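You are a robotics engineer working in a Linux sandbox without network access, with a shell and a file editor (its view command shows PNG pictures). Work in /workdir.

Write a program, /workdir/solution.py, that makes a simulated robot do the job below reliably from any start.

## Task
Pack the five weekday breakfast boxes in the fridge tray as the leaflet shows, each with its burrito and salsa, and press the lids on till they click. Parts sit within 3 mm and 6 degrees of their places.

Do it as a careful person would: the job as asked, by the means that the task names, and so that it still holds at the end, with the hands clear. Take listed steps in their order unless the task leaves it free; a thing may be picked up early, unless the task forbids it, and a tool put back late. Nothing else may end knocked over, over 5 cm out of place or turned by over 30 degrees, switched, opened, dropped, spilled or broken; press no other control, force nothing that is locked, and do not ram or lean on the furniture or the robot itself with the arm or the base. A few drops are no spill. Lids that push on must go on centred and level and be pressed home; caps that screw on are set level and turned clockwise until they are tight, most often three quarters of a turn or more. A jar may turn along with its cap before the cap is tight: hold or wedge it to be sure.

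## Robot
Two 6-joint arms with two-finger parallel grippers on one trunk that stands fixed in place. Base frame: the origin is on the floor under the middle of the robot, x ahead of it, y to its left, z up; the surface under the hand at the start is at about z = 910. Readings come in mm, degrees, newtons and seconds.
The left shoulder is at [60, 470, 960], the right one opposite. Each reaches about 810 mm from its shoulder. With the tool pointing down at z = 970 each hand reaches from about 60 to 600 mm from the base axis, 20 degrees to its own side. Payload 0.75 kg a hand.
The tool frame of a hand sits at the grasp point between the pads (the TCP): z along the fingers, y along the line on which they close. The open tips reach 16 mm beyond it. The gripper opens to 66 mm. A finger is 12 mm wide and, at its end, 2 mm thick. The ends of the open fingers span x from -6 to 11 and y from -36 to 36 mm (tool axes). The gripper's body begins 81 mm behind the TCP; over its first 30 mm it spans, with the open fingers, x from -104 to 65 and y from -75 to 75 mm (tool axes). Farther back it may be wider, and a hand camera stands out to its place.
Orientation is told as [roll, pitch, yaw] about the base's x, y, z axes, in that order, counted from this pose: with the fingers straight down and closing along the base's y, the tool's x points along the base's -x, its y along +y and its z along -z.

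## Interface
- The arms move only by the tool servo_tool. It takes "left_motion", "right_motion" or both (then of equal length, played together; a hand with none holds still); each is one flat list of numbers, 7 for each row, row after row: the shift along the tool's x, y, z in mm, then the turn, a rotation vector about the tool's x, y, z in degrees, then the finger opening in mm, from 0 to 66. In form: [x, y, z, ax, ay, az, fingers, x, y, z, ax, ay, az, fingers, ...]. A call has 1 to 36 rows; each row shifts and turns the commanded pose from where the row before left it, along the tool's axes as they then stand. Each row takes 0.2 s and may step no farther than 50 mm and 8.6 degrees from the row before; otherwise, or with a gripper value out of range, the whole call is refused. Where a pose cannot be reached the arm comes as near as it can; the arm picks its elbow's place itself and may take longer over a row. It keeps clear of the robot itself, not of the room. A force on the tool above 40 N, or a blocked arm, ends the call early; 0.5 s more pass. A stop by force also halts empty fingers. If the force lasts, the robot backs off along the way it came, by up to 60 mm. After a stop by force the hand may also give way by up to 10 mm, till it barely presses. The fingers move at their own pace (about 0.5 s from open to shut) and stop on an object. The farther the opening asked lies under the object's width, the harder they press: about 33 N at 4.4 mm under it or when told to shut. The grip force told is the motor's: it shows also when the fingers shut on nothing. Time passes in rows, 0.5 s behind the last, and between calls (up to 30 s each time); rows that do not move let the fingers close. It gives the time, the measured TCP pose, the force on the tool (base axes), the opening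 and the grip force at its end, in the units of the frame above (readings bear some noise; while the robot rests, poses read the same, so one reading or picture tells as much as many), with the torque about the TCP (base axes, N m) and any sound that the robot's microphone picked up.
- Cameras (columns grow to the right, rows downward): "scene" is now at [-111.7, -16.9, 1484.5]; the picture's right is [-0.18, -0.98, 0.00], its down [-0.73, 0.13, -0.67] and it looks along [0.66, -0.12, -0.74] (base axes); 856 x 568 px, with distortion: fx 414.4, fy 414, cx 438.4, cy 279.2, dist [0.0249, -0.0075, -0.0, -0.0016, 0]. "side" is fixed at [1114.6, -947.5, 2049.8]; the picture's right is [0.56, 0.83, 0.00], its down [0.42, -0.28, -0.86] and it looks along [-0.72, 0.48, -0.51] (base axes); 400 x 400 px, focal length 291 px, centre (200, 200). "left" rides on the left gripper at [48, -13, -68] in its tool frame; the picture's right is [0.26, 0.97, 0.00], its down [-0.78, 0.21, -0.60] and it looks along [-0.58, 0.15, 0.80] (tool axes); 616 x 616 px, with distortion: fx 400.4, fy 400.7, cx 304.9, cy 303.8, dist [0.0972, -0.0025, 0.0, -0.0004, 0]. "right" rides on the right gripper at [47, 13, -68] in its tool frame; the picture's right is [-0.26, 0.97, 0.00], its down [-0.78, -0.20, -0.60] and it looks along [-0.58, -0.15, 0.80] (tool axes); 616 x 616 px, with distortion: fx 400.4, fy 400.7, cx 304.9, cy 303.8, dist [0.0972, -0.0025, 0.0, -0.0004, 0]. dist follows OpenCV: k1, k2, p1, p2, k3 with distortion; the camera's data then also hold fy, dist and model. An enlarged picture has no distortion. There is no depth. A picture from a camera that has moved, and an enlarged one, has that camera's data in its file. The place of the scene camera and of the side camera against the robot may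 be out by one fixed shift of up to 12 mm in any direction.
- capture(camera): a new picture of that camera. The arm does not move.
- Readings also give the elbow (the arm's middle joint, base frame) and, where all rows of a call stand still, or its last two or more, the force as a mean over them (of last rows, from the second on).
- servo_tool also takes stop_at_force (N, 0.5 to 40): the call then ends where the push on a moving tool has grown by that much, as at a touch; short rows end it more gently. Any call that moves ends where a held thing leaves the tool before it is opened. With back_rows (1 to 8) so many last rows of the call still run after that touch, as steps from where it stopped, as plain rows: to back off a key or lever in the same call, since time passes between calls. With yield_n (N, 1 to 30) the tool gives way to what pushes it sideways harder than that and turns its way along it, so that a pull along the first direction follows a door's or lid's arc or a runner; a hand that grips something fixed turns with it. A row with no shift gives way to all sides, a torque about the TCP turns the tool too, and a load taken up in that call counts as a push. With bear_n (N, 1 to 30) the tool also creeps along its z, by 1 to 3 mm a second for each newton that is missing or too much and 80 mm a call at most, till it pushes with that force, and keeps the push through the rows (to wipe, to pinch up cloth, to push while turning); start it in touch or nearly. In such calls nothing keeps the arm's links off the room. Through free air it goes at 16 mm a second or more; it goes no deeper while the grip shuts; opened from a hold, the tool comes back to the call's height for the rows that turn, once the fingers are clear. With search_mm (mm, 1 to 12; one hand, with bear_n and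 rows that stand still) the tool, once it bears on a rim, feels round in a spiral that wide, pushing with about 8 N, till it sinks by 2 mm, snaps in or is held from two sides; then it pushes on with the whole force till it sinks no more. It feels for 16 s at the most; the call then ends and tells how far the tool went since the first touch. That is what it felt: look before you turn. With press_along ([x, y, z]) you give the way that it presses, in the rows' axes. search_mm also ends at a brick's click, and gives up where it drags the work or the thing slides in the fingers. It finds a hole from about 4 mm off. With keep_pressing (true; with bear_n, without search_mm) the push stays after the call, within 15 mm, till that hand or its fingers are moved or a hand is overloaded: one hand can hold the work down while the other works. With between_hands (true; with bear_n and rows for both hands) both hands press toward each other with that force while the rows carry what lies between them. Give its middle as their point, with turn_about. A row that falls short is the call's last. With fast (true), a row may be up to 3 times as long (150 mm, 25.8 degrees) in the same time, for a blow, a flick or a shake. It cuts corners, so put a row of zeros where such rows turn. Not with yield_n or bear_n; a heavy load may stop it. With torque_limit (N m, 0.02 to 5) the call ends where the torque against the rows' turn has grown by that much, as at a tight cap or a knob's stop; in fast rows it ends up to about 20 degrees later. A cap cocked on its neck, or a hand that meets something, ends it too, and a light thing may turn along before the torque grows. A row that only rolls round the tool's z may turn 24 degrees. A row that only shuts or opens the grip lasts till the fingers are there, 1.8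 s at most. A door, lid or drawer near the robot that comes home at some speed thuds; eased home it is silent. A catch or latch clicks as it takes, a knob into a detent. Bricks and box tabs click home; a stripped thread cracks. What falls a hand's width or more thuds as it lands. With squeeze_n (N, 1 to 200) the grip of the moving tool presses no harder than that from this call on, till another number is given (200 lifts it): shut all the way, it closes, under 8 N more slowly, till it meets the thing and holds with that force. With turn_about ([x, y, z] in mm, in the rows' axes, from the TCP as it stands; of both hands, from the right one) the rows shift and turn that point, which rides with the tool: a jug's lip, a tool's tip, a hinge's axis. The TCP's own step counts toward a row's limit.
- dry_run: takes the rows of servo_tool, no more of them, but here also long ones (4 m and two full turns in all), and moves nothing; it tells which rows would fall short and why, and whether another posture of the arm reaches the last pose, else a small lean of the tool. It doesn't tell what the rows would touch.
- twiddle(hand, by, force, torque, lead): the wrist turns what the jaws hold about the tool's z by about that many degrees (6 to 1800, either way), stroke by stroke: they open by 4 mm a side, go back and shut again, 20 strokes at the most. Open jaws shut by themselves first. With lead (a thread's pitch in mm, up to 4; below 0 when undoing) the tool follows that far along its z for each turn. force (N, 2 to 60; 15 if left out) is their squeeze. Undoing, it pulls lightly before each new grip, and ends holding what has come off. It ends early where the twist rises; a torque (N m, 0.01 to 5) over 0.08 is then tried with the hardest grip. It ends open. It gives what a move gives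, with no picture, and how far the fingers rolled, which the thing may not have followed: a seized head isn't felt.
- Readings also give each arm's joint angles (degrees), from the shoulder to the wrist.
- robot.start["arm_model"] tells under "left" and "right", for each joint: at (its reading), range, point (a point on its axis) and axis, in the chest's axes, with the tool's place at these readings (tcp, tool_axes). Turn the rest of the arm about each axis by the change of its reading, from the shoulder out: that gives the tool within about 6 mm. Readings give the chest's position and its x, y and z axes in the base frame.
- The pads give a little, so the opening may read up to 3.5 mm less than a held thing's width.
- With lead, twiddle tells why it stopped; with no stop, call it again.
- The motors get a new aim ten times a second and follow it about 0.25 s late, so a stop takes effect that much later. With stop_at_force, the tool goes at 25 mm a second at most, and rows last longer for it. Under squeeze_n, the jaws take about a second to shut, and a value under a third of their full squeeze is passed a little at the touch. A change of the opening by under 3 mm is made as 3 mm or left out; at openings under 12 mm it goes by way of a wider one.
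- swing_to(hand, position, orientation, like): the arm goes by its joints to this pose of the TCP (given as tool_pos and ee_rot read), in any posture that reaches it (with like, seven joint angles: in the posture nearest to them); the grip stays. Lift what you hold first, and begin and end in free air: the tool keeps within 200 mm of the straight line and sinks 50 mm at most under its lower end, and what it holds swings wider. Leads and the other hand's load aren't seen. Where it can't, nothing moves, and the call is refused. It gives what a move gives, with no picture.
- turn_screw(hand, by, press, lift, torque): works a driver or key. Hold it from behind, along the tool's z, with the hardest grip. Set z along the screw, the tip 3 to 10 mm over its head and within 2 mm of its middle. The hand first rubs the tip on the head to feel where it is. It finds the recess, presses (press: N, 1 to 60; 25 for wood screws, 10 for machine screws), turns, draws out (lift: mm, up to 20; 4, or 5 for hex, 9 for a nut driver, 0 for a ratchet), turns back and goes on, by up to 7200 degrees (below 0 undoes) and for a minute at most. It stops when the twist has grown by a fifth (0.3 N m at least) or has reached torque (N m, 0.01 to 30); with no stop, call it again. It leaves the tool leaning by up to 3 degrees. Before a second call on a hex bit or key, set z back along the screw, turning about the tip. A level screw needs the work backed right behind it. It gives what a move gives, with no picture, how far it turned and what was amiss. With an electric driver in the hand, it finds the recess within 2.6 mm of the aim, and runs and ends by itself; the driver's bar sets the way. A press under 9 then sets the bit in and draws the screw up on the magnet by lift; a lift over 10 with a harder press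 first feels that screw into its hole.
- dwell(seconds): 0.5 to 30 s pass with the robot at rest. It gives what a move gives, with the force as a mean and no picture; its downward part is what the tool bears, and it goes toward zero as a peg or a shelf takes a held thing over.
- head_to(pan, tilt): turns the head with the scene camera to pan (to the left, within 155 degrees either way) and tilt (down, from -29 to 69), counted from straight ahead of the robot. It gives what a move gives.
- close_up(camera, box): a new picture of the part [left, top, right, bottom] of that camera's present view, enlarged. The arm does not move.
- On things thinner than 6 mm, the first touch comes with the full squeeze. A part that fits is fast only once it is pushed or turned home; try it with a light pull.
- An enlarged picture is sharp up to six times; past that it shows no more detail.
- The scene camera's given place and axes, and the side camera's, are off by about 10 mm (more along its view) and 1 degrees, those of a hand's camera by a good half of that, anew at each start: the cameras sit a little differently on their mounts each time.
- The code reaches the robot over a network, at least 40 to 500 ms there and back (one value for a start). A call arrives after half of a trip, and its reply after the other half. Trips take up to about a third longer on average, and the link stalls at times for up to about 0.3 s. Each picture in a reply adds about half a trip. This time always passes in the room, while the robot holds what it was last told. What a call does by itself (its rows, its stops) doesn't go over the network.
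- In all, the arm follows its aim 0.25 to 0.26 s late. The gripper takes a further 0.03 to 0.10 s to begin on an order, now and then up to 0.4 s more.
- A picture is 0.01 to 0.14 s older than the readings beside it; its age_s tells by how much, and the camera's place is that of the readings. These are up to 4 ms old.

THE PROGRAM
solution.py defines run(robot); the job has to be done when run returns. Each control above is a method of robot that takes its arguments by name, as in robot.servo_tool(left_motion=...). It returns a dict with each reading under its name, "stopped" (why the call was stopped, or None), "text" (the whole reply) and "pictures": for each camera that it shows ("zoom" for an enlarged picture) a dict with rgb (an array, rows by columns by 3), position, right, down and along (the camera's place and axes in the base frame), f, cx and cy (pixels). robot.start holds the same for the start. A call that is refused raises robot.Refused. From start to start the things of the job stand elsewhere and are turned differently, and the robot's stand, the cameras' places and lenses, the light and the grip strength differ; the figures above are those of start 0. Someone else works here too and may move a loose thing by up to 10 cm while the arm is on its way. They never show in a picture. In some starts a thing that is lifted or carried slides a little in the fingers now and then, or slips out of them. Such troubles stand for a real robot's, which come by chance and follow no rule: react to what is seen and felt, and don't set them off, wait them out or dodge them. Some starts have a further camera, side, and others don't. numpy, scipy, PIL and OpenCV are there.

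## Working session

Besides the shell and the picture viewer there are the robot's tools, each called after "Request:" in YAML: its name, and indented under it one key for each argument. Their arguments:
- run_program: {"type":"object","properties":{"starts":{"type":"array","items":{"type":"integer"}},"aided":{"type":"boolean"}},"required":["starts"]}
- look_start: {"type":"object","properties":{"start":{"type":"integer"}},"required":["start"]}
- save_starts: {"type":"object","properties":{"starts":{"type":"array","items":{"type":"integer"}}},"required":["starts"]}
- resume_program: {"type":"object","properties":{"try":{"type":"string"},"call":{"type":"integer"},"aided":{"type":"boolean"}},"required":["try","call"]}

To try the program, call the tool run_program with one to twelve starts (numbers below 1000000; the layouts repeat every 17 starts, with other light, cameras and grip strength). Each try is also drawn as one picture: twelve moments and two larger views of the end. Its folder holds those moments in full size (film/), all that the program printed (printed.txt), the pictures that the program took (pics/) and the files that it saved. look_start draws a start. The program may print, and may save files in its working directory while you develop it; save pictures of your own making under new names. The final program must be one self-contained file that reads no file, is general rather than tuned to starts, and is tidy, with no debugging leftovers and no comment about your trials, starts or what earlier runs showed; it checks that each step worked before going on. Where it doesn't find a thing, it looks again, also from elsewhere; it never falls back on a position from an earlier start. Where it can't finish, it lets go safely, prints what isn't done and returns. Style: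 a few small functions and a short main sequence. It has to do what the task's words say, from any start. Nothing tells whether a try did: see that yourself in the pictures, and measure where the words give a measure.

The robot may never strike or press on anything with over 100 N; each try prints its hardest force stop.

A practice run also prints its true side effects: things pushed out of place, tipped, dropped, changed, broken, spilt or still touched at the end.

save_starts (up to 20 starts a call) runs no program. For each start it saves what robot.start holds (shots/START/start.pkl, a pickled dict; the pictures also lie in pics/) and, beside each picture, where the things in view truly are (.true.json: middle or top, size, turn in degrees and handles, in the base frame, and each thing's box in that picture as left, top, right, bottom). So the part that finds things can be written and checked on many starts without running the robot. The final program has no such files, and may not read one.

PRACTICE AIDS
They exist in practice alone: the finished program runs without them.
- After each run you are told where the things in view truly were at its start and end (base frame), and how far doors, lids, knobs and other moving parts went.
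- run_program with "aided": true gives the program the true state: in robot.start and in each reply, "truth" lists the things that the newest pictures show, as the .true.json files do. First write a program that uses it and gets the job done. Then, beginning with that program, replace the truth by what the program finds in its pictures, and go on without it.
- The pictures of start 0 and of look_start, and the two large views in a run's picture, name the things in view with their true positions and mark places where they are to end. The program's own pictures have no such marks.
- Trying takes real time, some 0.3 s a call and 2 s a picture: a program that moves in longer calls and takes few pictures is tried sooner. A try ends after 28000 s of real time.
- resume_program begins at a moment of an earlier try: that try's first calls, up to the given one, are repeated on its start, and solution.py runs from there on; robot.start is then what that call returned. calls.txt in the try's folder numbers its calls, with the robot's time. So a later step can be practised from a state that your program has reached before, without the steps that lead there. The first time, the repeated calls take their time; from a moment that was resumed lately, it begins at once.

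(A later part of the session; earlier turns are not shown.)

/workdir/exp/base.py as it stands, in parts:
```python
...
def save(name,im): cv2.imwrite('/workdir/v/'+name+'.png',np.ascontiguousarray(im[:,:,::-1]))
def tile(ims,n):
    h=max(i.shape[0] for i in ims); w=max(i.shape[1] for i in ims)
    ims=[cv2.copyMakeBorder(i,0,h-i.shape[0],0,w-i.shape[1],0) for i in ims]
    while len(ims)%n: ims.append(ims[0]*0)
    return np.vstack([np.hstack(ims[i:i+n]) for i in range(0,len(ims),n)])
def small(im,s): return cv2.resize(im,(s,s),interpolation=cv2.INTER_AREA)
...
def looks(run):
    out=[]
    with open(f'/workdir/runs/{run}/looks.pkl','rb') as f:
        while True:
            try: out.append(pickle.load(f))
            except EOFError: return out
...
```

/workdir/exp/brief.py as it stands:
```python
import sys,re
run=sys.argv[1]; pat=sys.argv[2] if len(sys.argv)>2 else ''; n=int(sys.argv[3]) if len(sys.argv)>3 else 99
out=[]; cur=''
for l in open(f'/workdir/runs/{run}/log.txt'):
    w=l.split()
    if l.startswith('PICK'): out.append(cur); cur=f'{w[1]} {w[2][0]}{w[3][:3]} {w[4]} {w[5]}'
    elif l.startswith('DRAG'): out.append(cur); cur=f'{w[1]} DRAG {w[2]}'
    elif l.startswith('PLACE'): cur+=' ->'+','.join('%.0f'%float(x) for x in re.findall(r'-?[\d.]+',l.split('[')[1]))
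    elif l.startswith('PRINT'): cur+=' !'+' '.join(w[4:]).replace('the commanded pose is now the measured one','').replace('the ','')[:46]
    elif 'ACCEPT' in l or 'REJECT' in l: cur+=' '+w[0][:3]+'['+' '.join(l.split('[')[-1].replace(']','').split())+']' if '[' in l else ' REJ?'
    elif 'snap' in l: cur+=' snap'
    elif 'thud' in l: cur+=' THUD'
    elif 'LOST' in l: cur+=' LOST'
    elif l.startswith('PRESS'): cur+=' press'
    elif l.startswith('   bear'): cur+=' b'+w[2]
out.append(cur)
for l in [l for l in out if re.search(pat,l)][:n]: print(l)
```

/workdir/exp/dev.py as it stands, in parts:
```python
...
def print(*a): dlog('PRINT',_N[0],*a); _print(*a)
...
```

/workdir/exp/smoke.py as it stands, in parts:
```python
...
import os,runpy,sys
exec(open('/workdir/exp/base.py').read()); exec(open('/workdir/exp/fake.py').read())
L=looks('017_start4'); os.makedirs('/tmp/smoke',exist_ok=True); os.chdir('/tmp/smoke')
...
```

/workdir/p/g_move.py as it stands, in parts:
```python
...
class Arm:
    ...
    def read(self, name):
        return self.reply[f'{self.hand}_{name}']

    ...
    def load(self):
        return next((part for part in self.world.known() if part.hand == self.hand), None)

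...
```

View /workdir/v/a.png

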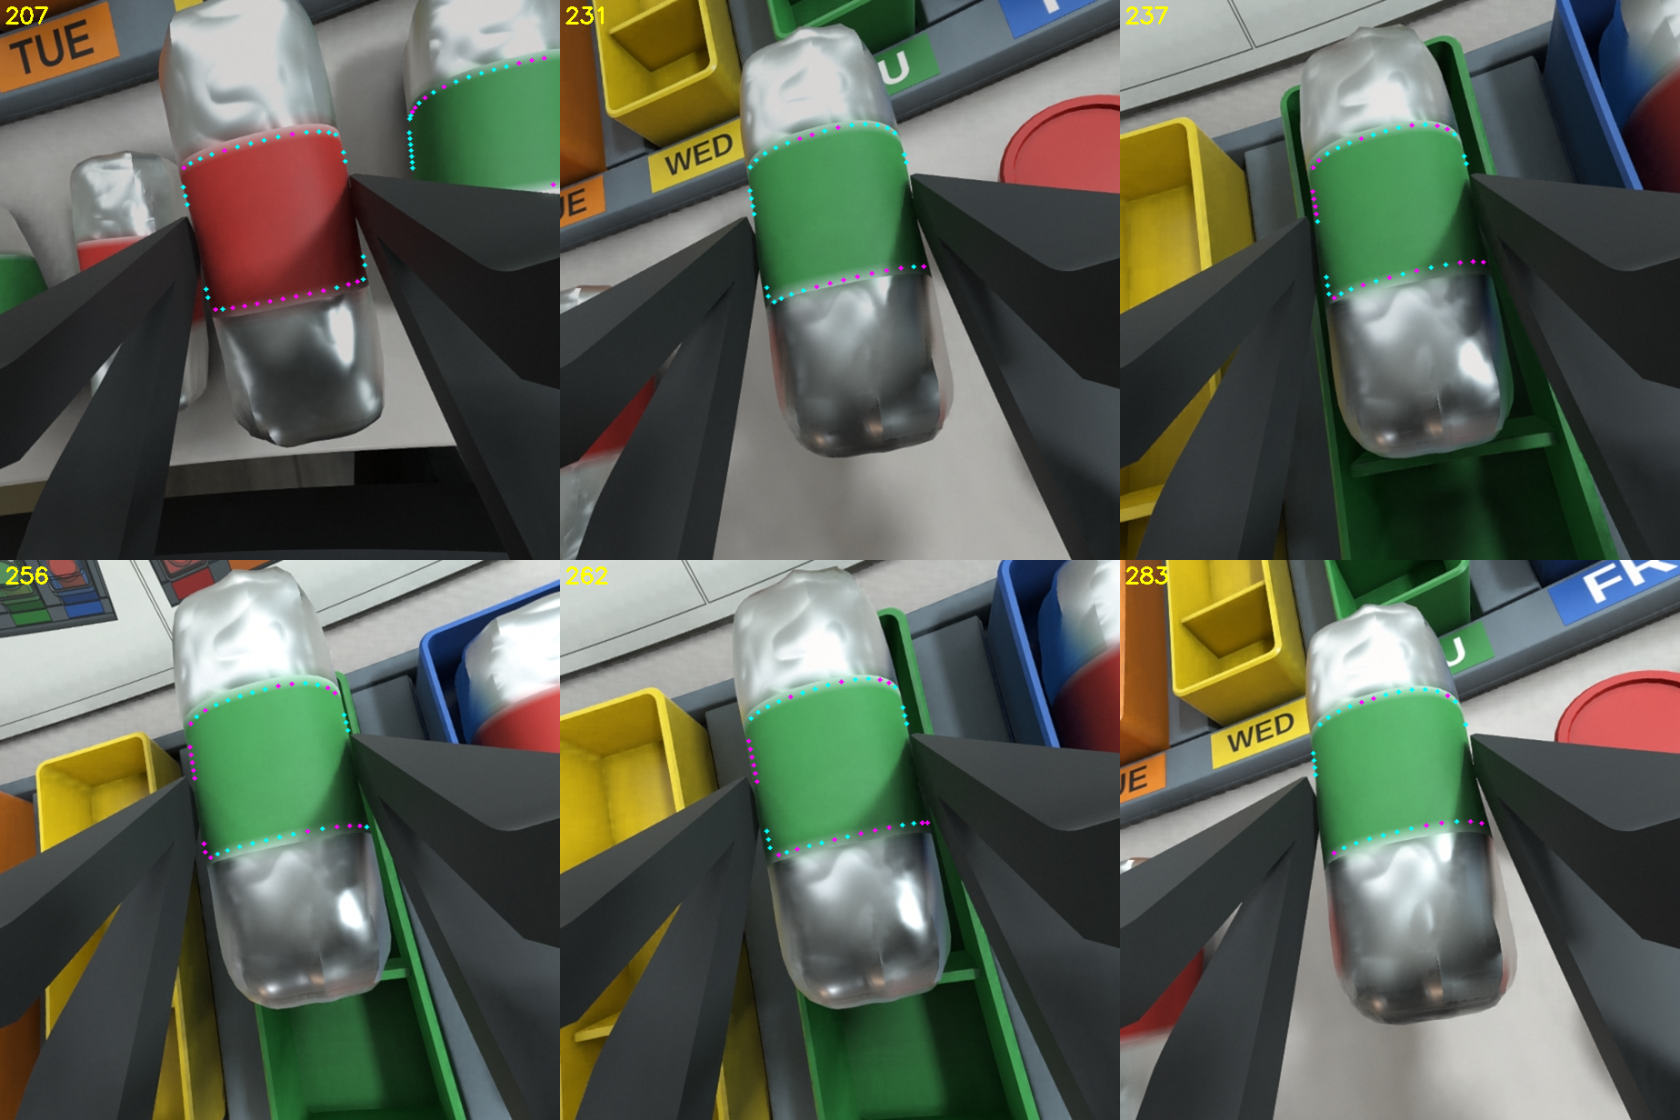

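```bash
cd /workdir && python3 - <<'E'
import re,glob,collections
C=collections.defaultdict(lambda:[0,0,0]); ex=[]
for f in sorted(glob.glob('runs/030_*/log.txt')):
    blocks=open(f).read().split('\nPICK ')[1:]
    for b in blocks:
        if 'burrito' not in b.split('\n')[0]: continue
        b=b.split('\nADVANCE')[0]; m=re.search(r'fingers \d+ 0 -> ([\d.]+) ([\d.]+)',b)
        if not m: continue
        op=float(m[1]); real='held thing left' in b.split('RECOVER')[0] or any(float(o)<30 for o in re.findall(r'op ([\d.]+)',b))
        k=round(op); C[k][0]+=1; C[k][1]+=real; C[k][2]+='has slipped' in b and not real
        if real and op>39.9: ex.append((f[5:16],b.split('\n')[0],op,m[2],re.findall(r'stroke \d+ 0 (\S+)',b)))
for k in sorted(C): print(k,C[k])
for e in ex[:14]: print(e)
E
python3 exp/brief.py 030_start22 box 14 | cut -c1-200; python3 exp/brief.py 030_start20 bur 7 | cut -c1-200;
```

```text
0 [5, 0, 0]
3 [6, 0, 0]
33 [1, 1, 0]
34 [1, 1, 0]
36 [5, 5, 0]
37 [7, 7, 0]
38 [16, 16, 0]
39 [9, 9, 0]
40 [87, 14, 44]
41 [98, 11, 63]
43 [2, 1, 1]
44 [9, 1, 6]
54 [1, 0, 0]
('030_start20', '628 green burrito (332,66,910,3) R3/20', 40.6, '6.7', ['-1.4'])
('030_start20', '809 green burrito (326,69,910,4) R3/35', 40.3, '6.6', ['-0.2'])
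('030_start20', '1424 green burrito (299,85,910,5) R3/28', 40.3, '6.8', ['-1.6'])
('030_start20', '1636 green burrito (311,-120,910,-90) R3/-15', 40.6, '5.5', ['0.3'])
('030_start20', '1676 green burrito (309,-118,910,90) R3/20', 40.6, '4.7', ['-1.6'])
('030_start20', '1703 green burrito (306,-120,910,90) R3/-15', 40.8, '4.5', ['-0.2'])
('030_start20', '1743 green burrito (306,-118,910,90) R3/20', 40.6, '6.3', ['-1.2'])
('030_start20', '1788 green burrito (305,-117,910,91) R3/-28', 40.3, '6.4', ['-0.2'])
('030_start20', '1829 green burrito (306,-116,910,91) R3/-15', 40.3, '6.5', ['-0.1'])
('030_start22', '1200 red burrito (364,154,910,-1) L3/35', 40.5, '7.1', ['0.2'])
('030_start22', '1279 red burrito (367,152,910,-2) L3/35', 40.5, '6.8', ['1.1'])
('030_start22', '1304 red burrito (298,50,910,-3) R3/46', 43.1, '4.1', ['-1.2'])
('030_start27', '557 green burrito (342,-134,910,2) R3/35', 40.6, '4.9', ['0.8'])
('030_start27', '817 green burrito (385,-102,910,-1) R3/41', 43.6, '3.9', ['1.0'])
29 bbox (513,309,910,-89) L30/28 ->502,24,925,90
56 bbox (502,23,925,90) R-45/35 ->549,-235,916,0 ACC[0.3 -0.8 0.5 0.1]
82 gbox (346,301,910,-81) L30/35 ->502,-19,925,90
104 gbox (501,-20,925,90) R-15/35 !stopped in row 7 (right hand): held thing left
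122 ybox (773,267,910,-136) Lp81/41 !yellow box has slipped
139 obox (605,286,910,-92) L-45/35 ->550,24,916,0 !orange box does not go down
176 obox (605,283,910,-92) L-30/35 ->550,24,916,0 !orange box does not go down
214 obox (604,283,910,-92) L-60/35 ->550,24,916,0 !orange box does not go down
256 obox (602,280,910,-92) L-15/35 ->550,24,916,0 !stopped in row 4 (left hand): force on tool pa
286 obox (602,281,910,-92) L-60/28 ->550,24,916,0 !orange box does not go down
324 obox (600,280,910,-91) L-45/28 ->550,24,916,0 ACC[-0.5 -0.8 0.8 0.1]
350 rbox (435,288,910,-90) L0/35 ->550,110,916,0 ACC[-1. -0.4 0.2 -0.]
384 ybox (773,267,910,-136) Lp81/51 !yellow box has slipped
416 ybox (774,267,910,-137) Lp81/46 !yellow box has slipped
192 rbur (363,-68,910,2) R3/20 !red burrito has slipped
210 rbur (362,-68,910,1) R3/28 ->582,-245,919,0 ACC[-1.5 -0.5 0.3 -0.5]
235 gbur (367,-134,910,7) R3/28 ->581,-159,919,0 REJ[-1.3 2.3 0.3 -2.3]
263 gbur (579,-157,919,-2) R3/28 ->581,-159,918,0 REJ[-2.2 -0.5 0.3 -1.]
292 gbur (579,-160,919,-0) R3/28 !green burrito has slipped
310 gbur (350,72,910,2) R3/41 !green burrito has slipped
328 gbur (349,72,910,2) R3/35 ->581,-159,918,0 !green burrito has slipped
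```

```bash
cd /workdir && sed -n '/^PICK 104 /,/^PICK 139/p' runs/030_start22/log.txt | grep -v "settle\|ADVANCE" | cut -c1-220 | head -40; python3 - <<'E'
exec(open('/workdir/exp/base.py').read())
L=looks('030_start22'); ns=[d['n'] for d in L if 100<d['n']<160]; print(ns)
ims=[]
for d in L:
    if d['n'] in ns[:6]:
        im=cv2.imdecode(d['pic']['rgb'],1); cv2.putText(im,str(d['n']),(5,25),0,.8,(255,255,0),2); ims.append(small(im,440))
        print(d['n'],[(t['centre'],t['yaw'],t['tilt']) for t in d['truth'] if 'box' in t['name'] and abs(t['centre'][1])<150])
save('a',tile(ims,3))
E
```

```text
PICK 104 green box (501,-20,925,90) R-15/35
  look 107 r t=270 gtra:1.00/76 gbox:1.00/93
   stroke 112 0 -0.4 n 1 [ 0.1 -1.1 -0.   0.1 -1.1  0.1] F [-5.4, -3.2, -2.8]
   ~ 113 box[504, -16, 941][1, 0, 0]
   fingers 113 0 -> 56.6 22.7 1.3s
   ~ 114 box[503, -31, 941][-1, -15, 0]
   ! 114 servo_tool stopped in row 7 (right hand): the held thing left the tool; the commanded pose is now the measured one ['stopped in row 7 (right hand): the held thing left the tool; the commanded pose is now the mea
TROUBLE in pick stopped in row 7 (right hand): the held thing left the tool; the commanded pose is now the measured one
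PRINT 114 Trying again: stopped in row 7 (right hand): the held thing left the tool; the commanded pose is now the measured one
RECOVER 114 
   fingers 117 5.0 -> 6.1 0.2 3.0s
INSPECT 119 [498.9 -48.6]
  look 121 r t=294 gtra:0.85/254 rbox:1.00/60 obox:1.00/25 rbur:1.00/32 gbur:1.00/22 rbur:0.98/66 rbur:0.96/47
PICK 122 yellow box (773,267,910,-136) Lp81/41
  look 124 l t=307 ybox:1.00/35
   stroke 127 0 0.4 n 1 [ 1.8 -0.8  0.   1.9 -0.9 -0. ] F [6.3, -1.6, 2.4]
   ~ 128 box[772, 275, 926][-1, 2, 0]
   fingers 128 0 -> 2.5 33.0 1.1s
  look 130 l t=315  held [0. 0. 0. 0. 0. 0.] op 1.7
  look 131 l t=315  held [0. 0. 0. 0. 0. 0.] op 1.7
TROUBLE in pick the yellow box has slipped
PRINT 131 Trying again: the yellow box has slipped
RECOVER 131 
   stroke 134 1 1.2 n 2 [ 1.   0.1 -0.9  3.1 -2.2  0.9] F [-6.5, 1.8, -0.2]
   fingers 135 7.1 -> 8.0 0.0 1.6s
INSPECT 137 [708.  218.1]
  look 139 l t=333 gtra:0.96/50 obox:0.91/46
PICK 139 orange box (605,286,910,-92) L-45/35
[103, 107, 121, 124, 130, 131, 139, 141, 147, 150, 153]
103 [([503.0, -16.0, 941.0], 0.0, 0)]
107 [([503.0, -16.0, 941.0], 0.0, 0)]
121 [([503.0, -31.0, 941.0], -4.0, 0)]
124 [([503.0, -31.0, 941.0], -4.0, 0)]
130 [([503.0, -31.0, 941.0], -4.0, 0)]
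131 [([503.0, -31.0, 941.0], -4.0, 0)]
```

View /workdir/v/a.png

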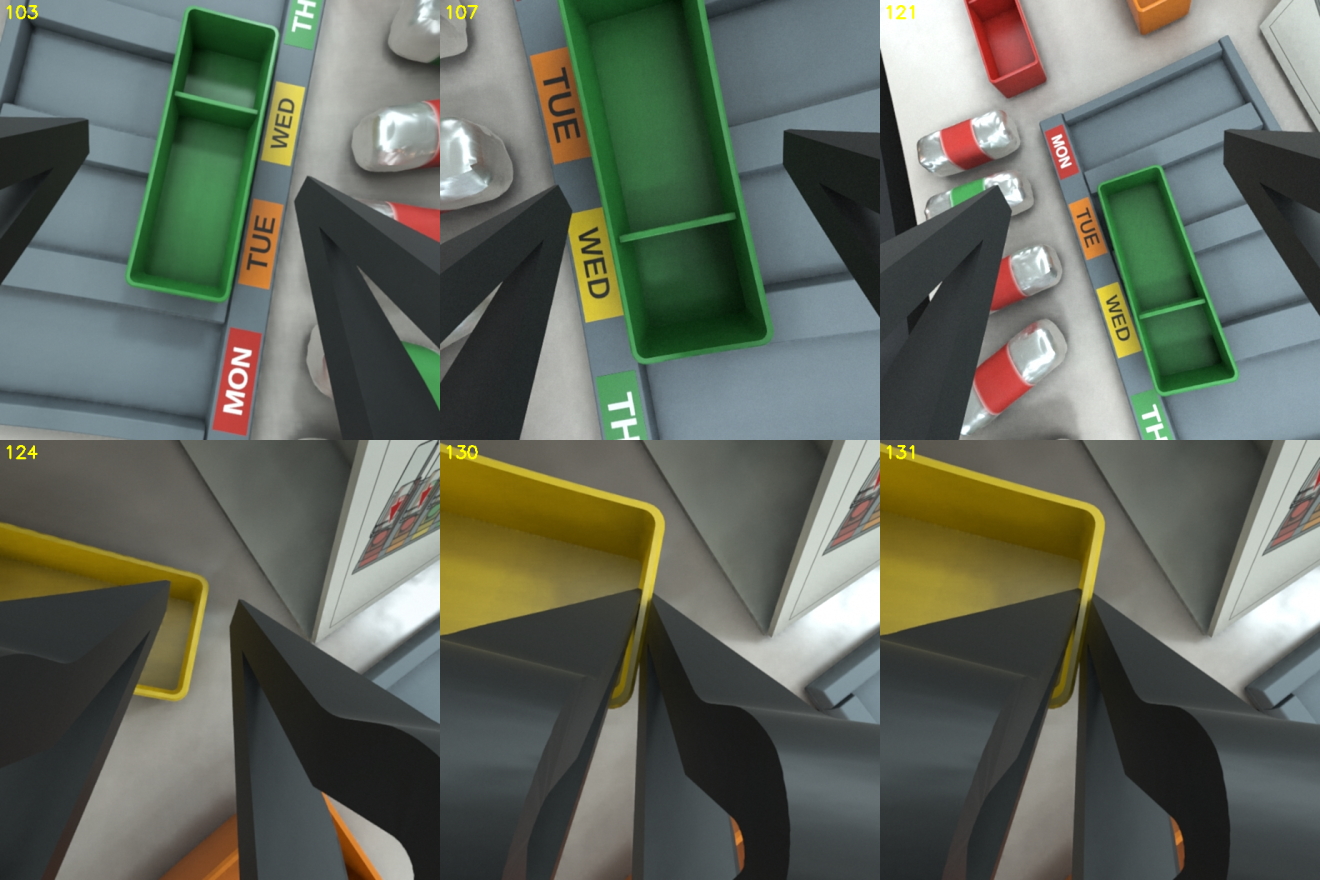

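```bash
cd /workdir && for s in 31 28 25; do echo == $s; python3 exp/brief.py 030_start$s 'lid|cup|DRAG' 30 | cut -c1-170; done; echo == 18; python3 exp/brief.py 030_start18 'box|rbur' 16 | cut -c1-170
```

```text
== 31
457 rcup (405,-220,910,0) R0/28 ->505,-250,919,-1 ACC[-0.5 -0.2 -0.3 -0.1]
478 gcup (340,-274,910,0) R0/28 ->506,-164,919,0 REJ[1.8 -1.1 0.2 -0.5]
502 gcup (508,-166,919,-150) R0/28 ->506,-164,919,0 REJ[2. -2.1 0.1 0.4]
524 gcup (508,-167,919,-171) R0/35 ->506,-164,919,0 ACC[0.1 0.5 0.1 -0.2]
545 gcup (356,-342,910,0) R0/35 ->506,-78,919,-1 ACC[0.2 -1.4 -0.2 -0.3]
569 rcup (311,-213,910,-1) R0/35 ->508,8,918,0 ACC[0.6 -0.5 0.2 0.1]
593 rcup (457,-344,910,0) R0/51 ->509,94,918,-1 ACC[0.5 1.5 0.4 0.2] ACC[-0.9 0.2 -0.1 -0.3] ACC[-1. -0.3 0.5 -0.1]
618 clid (548,-430,910,87) R-30/28 ->562,-250,944,-1 press b8 b15 b25 snap ACC[-1.5 0.5 -0.4 0.8] ACC[0.2 0.5 0.2 -0.2]
659 clid (426,-479,910,87) R-30/28 ->563,-164,943,0 press snap b8 ACC[0. -0.6 -0.5 0.7] ACC[0.1 -1.4 0. -0.2]
686 clid (334,-473,910,91) R-30/35 ->563,-79,943,-1 press snap b8
716 DRAG (675,-440,910,87) ACC[-0.9 0.3 -0.1 -1.] ACC[0.8 -0.2 0.3 0.3]
738 clid (597,-432,910,79) R-45/46 ->563,8,943,-1 !clear lid does not go down ACC[-0.9 0.2 0.4 -1.] REJ[4. 1.2 0.5 -0.1]
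780 rcup (512,10,919,60) L0/35 ->508,9,918,0 ACC[0.2 -0.5 0.1 -0.2] ACC[-0.8 0.3 0.7 -1.2] ACC[0.5 -0.4 0.3 -0.2]
804 clid (595,-433,910,78) R-60/46 ->564,9,943,0 press b8 b15 b25 snap
841 DRAG (785,-418,910,76)
864 clid (721,-398,910,61) R-30/46 ->385,40,910,90 ACC[0.4 -0.5 0.2 -0.1] ACC[0.2 1.3 0.7 0.1]
894 clid (385,41,909,90) L-30/35 ->565,94,942,0 !clear lid does not go down ACC[0.2 -0.4 0.1 -0.1] ACC[0.6 0.6 0.9 0.2]
927 clid (385,42,910,92) L-30/28 ->566,93,943,0 press b8 b15 b25 !a lid did not click ACC[0.3 -0.4 0.4 0.2] REJ[3.2 1.3 1.1 -0.2]
976 rcup (513,95,920,70) L0/35 ->510,94,918,-1 ACC[-0.5 0.5 -0. 0.1] ACC[0.4 -0.3 0.3 0.] ACC[-0.6 0.6 0.2 0.1]
998 clid (381,34,910,92) L-30/41 ->567,93,943,-1 !clear lid has slipped ACC[0.3 -0.3 0.4 0.2] ACC[-0.6 0.6 0.3 0.1]
1022 clid (382,35,910,93) L-45/28 ->567,93,943,-1 press snap b8 !boxes are packed and their lids have clicked.
== 28
868 rcup (396,-215,910,-0) R0/28 ->493,-245,919,0 ACC[0.1 0.5 0.4 -0.2]
891 gcup (311,-266,910,1) R0/28 ->492,-160,919,0 ACC[1.2 -1.1 -0.3 0.1]
916 gcup (313,-342,910,-2) R0/28 ->493,-74,919,0 ACC[-1. -0.4 -0.1 0.1]
939 rcup (317,-199,910,-6) R0/35 ->494,12,918,0 ACC[-1.2 -0.4 0.1 -0.4]
963 rcup (417,-351,910,-2) R0/51 ->493,98,918,0 ACC[-0.1 0.8 0.7 0.1] ACC[-0.5 0.8 0.6 -0.5] ACC[0.3 0.4 0.8 -0.2]
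988 clid (622,-411,910,92) R45/35 ->549,-245,943,0 press b8 b15 b25 snap ACC[-1.1 -0.9 -0. 0.3] ACC[1. -1.1 -0.1 0.1]
1021 clid (535,-461,910,90) R-30/28 ->549,-159,944,0 press snap b8 ACC[-0. 0.9 -0.4 0.8] ACC[-1.2 -0.6 -0. 0.1]
1050 clid (452,-508,910,90) R-30/35 ->550,-74,943,0 press b8 b15 b25 snap ACC[0.2 1.5 -0.3 0.3] ACC[-0.9 -0.2 0.4 -0.3]
1079 clid (325,-496,909,93) R-45/46 ->551,11,943,0 press b8 b15 b25 snap
1117 clid (758,-530,910,134) R-30/46 ->350,0,910,90 ACC[-0.7 -1.3 0.6 -1.6] ACC[-0.5 1.2 0.7 0.1]
1140 clid (349,1,909,-90) L-30/28 ->551,98,942,0 !clear lid does not go down ACC[-0.7 -1.4 0.6 -1.8] ACC[-1. 1. 0.8 -0.1]
1197 clid (348,-1,910,88) L-30/35 ->551,98,942,-1 snap !boxes are packed and their lids have clicked.
== 25
364 rcup (392,-103,910,3) R0/35 ->511,-139,919,0 ACC[0.6 0.9 0.5 0.1]
387 gcup (405,-174,910,-5) R0/35 ->511,-52,919,-1 ACC[1.2 -0.4 0. 0.5]
408 gcup (320,-207,910,1) R0/41 ->513,33,919,0 ACC[-0.9 -1.3 -0.1 0.1]
437 rcup (311,-114,910,1) L0/35 ->512,119,919,-1 ACC[0.6 -0.5 0.2 -0.4]
463 rcup (448,-246,910,-0) R0/28 ->310,0,910,0
488 rcup (311,-0,910,110) L0/28 ->513,205,919,0 ACC[-0.1 1. -0.1 0.1] ACC[-1.6 -1.2 -0.3 -0.2] ACC[0.4 0.9 0.9 0.3]
517 clid (539,-291,910,95) R-30/28 ->568,-139,943,0 press b8 snap b15 ACC[0.2 0.2 0.3 -0.2] ACC[1.1 -0.6 0.3 0.5]
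550 clid (648,-287,910,88) R-30/46 ->567,-53,943,-1 press b8 b15 snap b25 ACC[-0.7 0.7 -0.4 0.9] ACC[-0.7 -1.6 -0.1 -0.]
587 clid (353,-348,909,94) R-60/46 ->569,34,943,0 press b8 b15 snap b25
624 clid (445,-426,910,91) R-30/28 ->310,40,910,90 ACC[0.3 0.2 -0.3 0.3] ACC[0.6 -0.6 0.3 -0.4]
650 clid (311,39,909,-90) L-30/28 ->569,118,943,-1 press b8 b15 snap b25
684 DRAG (765,-391,910,101)
704 DRAG (689,-408,910,112)
721 clid (618,-441,910,125) R-30/28 ->310,40,910,90 ACC[-1.1 -0.2 -0.6 -0.] ACC[-0.5 1. 0. 0.1]
751 clid (310,42,910,-90) L-30/28 ->570,204,943,0 press b8 b15 b25 snap !boxes are packed and their lids have clicked.
== 18
29 bbox (580,382,910,72) L0/35 ->502,28,925,90
54 bbox (502,29,925,90) R-30/41 ->551,-144,916,0 ACC[0.4 1. 0.4 0.3]
80 gbox (344,386,910,78) Lp-81/35 ->551,-58,916,0 ACC[-0.1 0.6 0.3 -0.3]
106 ybox (767,305,910,2) Lp-56/41 ->551,28,916,0 ACC[1.7 0.6 0.5 0.3]
128 obox (698,446,910,104) Lp-31/35 ->550,114,916,0 ACC[1.1 -1.2 0.6 -0.]
150 rbox (442,407,910,-89) L0/28 ->550,200,916,0 ACC[1.5 -0.8 0.3 -0.]
174 rbur (337,30,910,4) R3/28 ->577,-144,919,0 ACC[0.4 -0.7 -0. -0.5]
217 rbur (348,114,910,4) L3/55 ->577,29,919,0 REJ[-1.7 -3.3 -0.2 -1.4]
246 rbur (576,26,919,-1) L3/55 ->577,29,919,0 ACC[-1.8 -1.1 -0.4 -0.4]
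412 rbur (350,248,910,3) L3/46 ->576,200,918,0 REJ[-0.1 -0.8 -0. 0.2]
439 rbur (577,199,919,1) L3/46 !fingers did not get down at red burrito
465 rbur (577,200,919,1) L3/10 !fingers missed red burrito
519 rbur (466,213,910,89) L3/20 !fingers missed red burrito
535 rbur (462,212,910,93) L3/35 LOST !red burrito has moved
542 rbur (462,212,910,93) L3/51 LOST !red burrito has moved
554 rbur (464,192,910,91) L3/55 LOST !red burrito has moved
```

```bash
cd /workdir && sed -n '/^PLACE 99[0-9] /,/^ADVANCE/p' runs/030_start28/log.txt | grep -v "settle" | cut -c1-170 | head -24; sed -n '/^PICK 1140 /,$p' runs/030_start28/log.txt | grep -v "settle\|^  [a-z]* [a-z]* [0-9?]" | cut -c1-200 | head -70
```

```text
PICK 1140 clear lid (349,1,909,-90) L-30/28
  look 1143 l t=2266 clid:0.91/69
  look 1160 l t=2292 clid:0.91/44 held [ 0.2 -0.4  0.8 -1.1 -1.7  0.7] op 54.7
PLACE 1160 clear lid [550.9  98.3 941.9] 0
  look 1163 l t=2307 clid:0.83/42 held [ 0.1 -0.   0.1  0.6  1.1 -0.7] op 54.7
   ~ 1171 cup[501, 99, 940][1, 0, 0]
   ~ 1172 cup[499, 100, 941][-2, 1, 1]
   ~ 1173 box[555, 99, 932][-2, 1, 0] bur[580, 98, 941][-2, 1, 0] cup[497, 100, 941][-2, 0, 0]
   ~ 1174 box[556, 98, 932][1, -1, 0] bur[581, 96, 941][1, -2, 0] cup[498, 100, 940][1, 0, -1]
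   ~ 1175 box[554, 100, 932][-2, 2, 0] bur[579, 99, 941][-2, 3, 0] cup[495, 104, 940][-3, 4, 0]
   ~ 1176 box[554, 99, 932][0, -1, 0] bur[579, 98, 941][0, -1, 0] cup[496, 101, 940][1, -3, 0]
   ~ 1177 box[554, 100, 932][0, 1, 0] bur[579, 99, 941][0, 1, 0] cup[495, 102, 940][-1, 1, 0]
   ~ 1178 box[555, 99, 932][1, -1, 0] bur[580, 98, 941][1, -1, 0] cup[496, 101, 940][1, -1, 0]
   ~ 1179 box[556, 99, 932][1, 0, 0] bur[581, 97, 941][1, -1, 0] cup[497, 100, 940][1, -1, 0]
   ~ 1180 box[556, 98, 932][0, -1, 0] cup[498, 100, 940][1, 0, 0]
   ~ 1181 box[557, 98, 932][1, 0, 0] bur[581, 96, 941][0, -1, 0] cup[499, 100, 940][1, 0, 0]
TROUBLE in place the clear lid does not go down
PRINT 1181 Trying again: the clear lid does not go down
RECOVER 1181 
INSPECT 1192 [349.6  39.6]
  look 1194 l t=2369 gtra:1.00/64 +clear lid
ADVANCE 1194
REVIEW 1194 0
  look 1197 l t=2385 gtra:0.90/115 rbox:1.00/87 rbur:0.98/45 rcup:1.00/48 clid:0.63/35
   ACCEPT red burrito 0 [ 1.1 -2.1  0.7 -2.3] [-0.7 -1.4  0.6 -1.8]
   ACCEPT red cup 0 [0.8 1.1 0.6 0.4] [-1.   1.   0.8 -0.1]
PICK 1197 clear lid (348,-1,910,88) L-30/35
  look 1200 l t=2401 clid:1.00/72
  look 1212 l t=2419 clid:1.00/42 held [-1.2  0.2  1.2  0.4  0.2 -0.6] op 54.4
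PLACE 1212 clear lid [550.9  98.  942. ] -1
  look 1215 l t=2434 clid:0.91/45 held [ 1.2  0.4 -1.7 -0.  -0.3 -0. ] op 54.4
   ~ 1223 bur[581, 98, 941][0, 2, 0] cup[500, 99, 940][1, -1, 0]
   ~ 1225 box[557, 99, 932][0, 1, 0] bur[581, 99, 941][0, 1, 0]
   ~ 1226 box[556, 98, 932][-1, -1, 0]
   ~ 1227 bur[581, 98, 941][0, -1, 0]
   ~ 1228 bur[580, 98, 941][-1, 0, 0]
   ~ 1229 tra[547, -74, 918][1, 0, 0] box[557, 97, 932][1, -1, 0] bur[581, 97, 941][1, -1, 0] cup[505, 98, 940][1, -2, 0]
   ~ 1230 box[557, 96, 932][0, -1, 0] bur[582, 97, 941][1, 0, 0]
   ~ 1231 tra[547, -74, 917][0, 0, -1] box[555, -159, 932][1, 0, 0]
   ! 1232 servo_tool None ['heard: snap']
   ~ 1233 tra[547, -74, 918][0, 0, 1] box[557, 97, 932][0, 1, 0] bur[581, 97, 941][-1, 0, 0]
   ~ 1234 cup[505, 99, 940][0, 1, 0]
   result [ 2.2 -2.7 -0.   0.   0.1  1.4]
SHUT 1235 0 clicks 1
ADVANCE 1235
RECOVER 1235 
PRINT 1236 All five boxes are packed and their lids have clicked.
```

```bash
cd /workdir && sed -n '/^PICK 1140 /,/^RECOVER/p' runs/030_start28/log.txt | grep -v "~" | cut -c1-130; sed -n '/^PLACE 1212 /,/^SHUT/p' runs/030_start28/log.txt | grep -v "~" | cut -c1-130;  sed -n '/^PICK 988 /,/^ADVANCE/p' runs/030_start28/log.txt | tail -n 17 | cut -c1-130; cat exp/stat.py exp/moves.py
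```

```text
PICK 1140 clear lid (349,1,909,-90) L-30/28
  look 1143 l t=2266 clid:0.91/69
   settle 1150 1.7 n 7 d=468
   settle 1155 0.6 n 4 d=468
   stroke 1157 0 -0.7 n 2 [ 0.5  0.1 -0.   0.5  0.1 -0.1] F [0.1, -0.4, -0.5]
   fingers 1158 0 -> 54.7 14.6 1.6s
  look 1160 l t=2292 clid:0.91/44 held [ 0.2 -0.4  0.8 -1.1 -1.7  0.7] op 54.7
PLACE 1160 clear lid [550.9  98.3 941.9] 0
  look 1163 l t=2307 clid:0.83/42 held [ 0.1 -0.   0.1  0.6  1.1 -0.7] op 54.7
   settle 1170 4.6 n 7 d=552
   stroke 1171 12 4.5 n 1 [ 5.6  5.4  1.   5.8 -2.1 -1. ] F [4.6, -4.7, 0.0]
   settle 1177 1.1 n 6 d=552
   stroke 1181 -0.5 8.1 n 4 [ 5.2 -1.1  0.7  5.2 -2.  -0.7] F [-4.1, 4.9, 12.5]
TROUBLE in place the clear lid does not go down
PRINT 1181 Trying again: the clear lid does not go down
RECOVER 1181 
PLACE 1212 clear lid [550.9  98.  942. ] -1
  look 1215 l t=2434 clid:0.91/45 held [ 1.2  0.4 -1.7 -0.  -0.3 -0. ] op 54.4
   settle 1222 7.1 n 7 d=532
   stroke 1223 12 14.4 n 1 [11.7 -0.3 -4.2 11.3 11.   4.2] F [-0.5, 0.3, 1.3]
   settle 1228 0.7 n 5 d=532
   ! 1232 servo_tool None ['heard: snap']
   stroke 1232 -0.5 11.4 n 4 [ 2.  -4.7 -1.7  2.  -0.6  1.7] F [-14.1, 10.1, 16.1]
   fingers 1233 60.0 -> 60.2 0.1 1.1s
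   result [ 2.2 -2.7 -0.   0.   0.1  1.4]
SHUT 1235 0 clicks 1
   settle 1006 0.7 n 0 d=500
   ~ 1007 cup[498, -245, 940][-1, 0, 0] box[554, -245, 932][-1, 0, 0]
   stroke 1007 -0.5 -0.8 n 1 [-0.2  0.5  0.3 -0.2 -0.5 -0.3] F [0.6, -0.7, -0.2]
   fingers 1008 62.3 -> 62.4 0.1 1.2s
   result [-0.3 -0.  -0.   0.  -0.1  0.3]
SHUT 1010 4 clicks 0
PRESS 1010 (549,-245,943,0)
   settle 1011 1.4 n 0 d=517
   stroke 1012 12 0.5 n 1 [-1.6 -1.6  0.  -1.7 -1.6  0.2] F [2.1, 1.2, 0.1]
   settle 1014 0.2 n 2 d=517
   touch Rp0/20 None [ 549.  -245.3  972.9]
   stroke 1015 0 2.6 n 1 [ 0.8  0.5  0.   0.9  0.5 -0.1] F [2.0, 0.6, 1.1]
   bear 1016 8 tip [ 548.9 -244.9  974.2] by [-0.8 -0.1 -1.2] [-0.1, -0.8, -2.7]
   bear 1017 15 tip [ 548.8 -245.2  974.2] by [-0.  -0.3 -0.1] [-0.3, -0.8, 0.3]
   bear 1018 25 tip [ 548.8 -244.9  974.2] by [-0.   0.3  0. ] [3.1, 1.1, 3.5]
   ! 1019 servo_tool None ['heard: snap']
ADVANCE 1019
import sys,re,glob,numpy as np
np.set_printoptions(precision=1,suppress=True,linewidth=200)
R=[]
for run in sys.argv[1:]:
  for f in glob.glob(f'/workdir/runs/{run}_*/log.txt'):
    n=0
    for l in open(f):
        m=re.search(r'settle \d+ \S+ n (\d+) d=(\d+)',l)
        if m: d=int(m[2]); n+=int(m[1])
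        m=re.search(r'stroke \d+ (\S+) (\S+) n (\d+) \[(.*?)\]',l)
        if m and float(m[1])<9:
            v=np.array(m[4].split(),float); R.append((d,abs(float(m[2])),max(np.hypot(*v[:2]),np.hypot(*v[3:5])),n+int(m[3]))); n=0
R=np.array(R)
for lo,hi in ((0,560),(560,590),(590,597),(597,610)):
    S=R[(R[:,0]>=lo)&(R[:,0]<hi)]
    if len(S): print(lo,len(S),'z',np.percentile(S[:,1],[50,90,100]),'lat',np.percentile(S[:,2],[50,90,100]),'calls %.1f'%S[:,3].mean())
exec(open('/workdir/exp/base.py').read())
def moves(run):
    out=[]
    with open(f'/workdir/runs/{run}/moves.pkl','rb') as f:
        while True:
            try: out.append(pickle.load(f))
            except EOFError: return out
if __name__=='__main__':
    for d in moves(sys.argv[1]):
        if int(sys.argv[2])<=d['n']<=int(sys.argv[3]) and d['c'][-1] is not None:
            print(d['n'],len(d['c']),'cmd',d['c'][-2],d['c'][-1],'dq',d['q']-d['q0'],'q-c',d['q']-d['c'][-1],d['F'])
```

```bash
cd /workdir && cat > exp/moves.py <<'E'
exec(open('/workdir/exp/base.py').read())
def moves(run):
    out=[]
    with open(f'/workdir/runs/{run}/moves.pkl','rb') as f:
        while True:
            try: out.append(pickle.load(f))
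            except EOFError: return out
if __name__=='__main__':
    f=lambda v,p=2:' '.join('%6.*f'%(p,x) for x in v)
    for d in moves(sys.argv[1]):
        if int(sys.argv[2])<=d['n']<=int(sys.argv[3]) and d['c'][-1] is not None:
            print(d['n'],len(d['c']),'q',f(d['q'],1),'| dq',f(d['q']-d['q0']),'| q-c',f(d['q']-d['c'][-1]),'| trim',f(d['trim'].mean(0),1))
E
python3 exp/moves.py 030_start28 1213 1230; for s in 31 32 20 18 28 27 25 22; do python3 - $s <<'E'
import sys,re,numpy as np
t=open(f'/workdir/runs/030_start{sys.argv[1]}/log.txt').read(); h='?'; S={'l':[],'r':[]}
for l in t.split('\n'):
    m=re.match(r'  look \d+ (\w)',l)
    if m: h=m[1]
    m=re.search(r'settle \d+ (\S+) n (\d+)',l)
    if m: S[h].append((float(m[1]),int(m[2])))
print(sys.argv[1],*['%s n%d mean calls %.1f, >=5: %d, err>2: %d'%(h,len(v),np.mean([x[1] for x in v]),sum(x[1]>=5 for x in v),sum(x[0]>2 for x in v)) for h,v in S.items()],sep=' | ')
E
done
```

```text
1214 56 q   49.9   25.8   70.3  -37.3   55.7 -117.5 | dq   1.58  10.98 -24.27 -70.25  13.47 -229.40 | q-c   0.44  -0.47   3.36  -2.25  -3.73   2.72 | trim   -0.1    0.3   -1.0   -0.7    1.9    1.5
1216 4 q   49.7   24.8   70.3  -37.4   56.0 -117.5 | dq  -0.21  -1.10   0.00  -0.05   0.28  -0.06 | q-c   0.33  -0.14   3.68  -2.20  -3.50   2.78 | trim   -0.2    0.4   -1.3   -0.6    2.0    1.4
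1217 4 q   49.7   24.1   69.2  -37.8   57.0 -117.3 | dq   0.02  -0.66  -1.10  -0.43   0.96   0.20 | q-c   0.26  -0.11   3.70  -2.39  -3.34   3.09 | trim   -0.2    0.8   -2.2   -0.4    2.5    1.2
1218 4 q   49.7   23.6   68.8  -37.5   57.4 -117.7 | dq   0.01  -0.44  -0.40   0.33   0.39  -0.38 | q-c   0.27  -0.29   3.80  -2.17  -3.39   2.89 | trim   -0.3    1.2   -2.7   -0.2    2.9    1.0
1219 4 q   49.5   23.6   69.5  -37.0   56.0 -117.5 | dq  -0.19   0.00   0.60   0.47  -1.37   0.17 | q-c   0.33  -0.21   4.02  -2.32  -4.12   3.18 | trim   -0.3    1.5   -3.0   -0.1    3.2    0.7
1220 4 q   49.6   23.6   68.3  -36.5   57.5 -118.4 | dq   0.06  -0.10  -1.14   0.52   1.54  -0.86 | q-c   0.35  -0.31   3.85  -2.00  -3.58   2.79 | trim   -0.3    1.5   -3.5    0.1    3.6    0.5
1221 4 q   49.6   23.5   68.5  -36.6   57.6 -118.5 | dq   0.02  -0.10   0.24  -0.13   0.04  -0.10 | q-c   0.36  -0.39   4.12  -2.10  -3.67   2.80 | trim   -0.3    1.6   -3.4    0.3    3.7    0.3
1222 4 q   49.6   23.4   68.5  -36.6   57.2 -118.5 | dq   0.01  -0.00   0.00  -0.03  -0.37  -0.07 | q-c   0.37  -0.37   4.07  -2.15  -3.88   2.77 | trim   -0.4    1.7   -3.6    0.5    3.7    0.1
1223 14 q   49.6   30.7   67.5  -38.6   57.7 -116.0 | dq  -0.02   7.20  -1.10  -1.96   0.53   2.58 | q-c   0.35  -0.57   2.96  -2.48  -3.24   2.73 | trim   -0.4    1.7   -3.6    0.7    3.8   -0.2
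1224 4 q   49.5   29.9   68.4  -35.9   57.6 -119.6 | dq  -0.12  -0.79   0.98   2.72  -0.12  -3.64 | q-c   0.24  -1.09   3.32  -2.09  -3.46   2.56 | trim   -0.4    1.7   -2.8    1.0    3.4   -0.6
1225 4 q   49.4   29.9   68.4  -35.1   57.5 -120.2 | dq  -0.05   0.00   0.01   0.78  -0.12  -0.58 | q-c   0.21  -0.70   3.25  -1.71  -3.45   2.22 | trim   -0.3    2.1   -2.8    1.2    3.5   -0.8
1226 4 q   49.4   29.9   68.3  -34.5   57.5 -120.8 | dq  -0.02   0.01  -0.10   0.63   0.06  -0.63 | q-c   0.20  -0.69   3.15  -1.42  -3.38   1.92 | trim   -0.2    2.1   -2.8    1.3    3.5   -1.0
1227 4 q   49.4   29.9   68.3  -34.5   57.5 -120.7 | dq   0.01  -0.00   0.01  -0.05  -0.05   0.13 | q-c   0.21  -0.70   3.18  -1.64  -3.44   2.33 | trim   -0.2    2.1   -2.8    1.4    3.5   -1.2
1228 4 q   49.4   29.9   68.3  -34.1   57.5 -121.4 | dq  -0.01   0.00  -0.01   0.43  -0.01  -0.68 | q-c   0.20  -0.69   3.16  -1.33  -3.43   1.80 | trim   -0.2    2.1   -2.8    1.6    3.5   -1.5
1229 6 q   49.8   31.3   67.5  -35.0   58.2 -120.1 | dq   0.40   1.37  -0.89  -0.87   0.71   1.26 | q-c   0.61  -1.13   2.27  -2.27  -2.73   2.87 | trim   -0.2    2.1   -2.8    1.5    3.5   -1.6
1230 5 q   50.1   31.7   67.0  -35.8   58.5 -119.6 | dq   0.28   0.42  -0.42  -0.80   0.34   0.47 | q-c   0.72  -1.54   2.03  -2.52  -2.54   2.48 | trim   -0.4    2.2   -2.0    1.8    3.0   -2.0
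31 | l n72 mean calls 1.1, >=5: 1, err>2: 1 | r n93 mean calls 1.4, >=5: 4, err>2: 0
32 | l n51 mean calls 1.1, >=5: 0, err>2: 0 | r n235 mean calls 1.3, >=5: 15, err>2: 10
20 | l n24 mean calls 1.0, >=5: 0, err>2: 0 | r n300 mean calls 0.9, >=5: 11, err>2: 1
18 | l n91 mean calls 1.5, >=5: 1, err>2: 0 | r n51 mean calls 1.7, >=5: 1, err>2: 0
28 | l n83 mean calls 3.4, >=5: 30, err>2: 24 | r n85 mean calls 1.3, >=5: 2, err>2: 0
27 | l n73 mean calls 1.1, >=5: 1, err>2: 0 | r n182 mean calls 1.2, >=5: 7, err>2: 5
25 | l n56 mean calls 1.3, >=5: 0, err>2: 0 | r n66 mean calls 1.5, >=5: 1, err>2: 0
22 | l n148 mean calls 1.1, >=5: 8, err>2: 5 | r n53 mean calls 0.9, >=5: 0, err>2: 0
```

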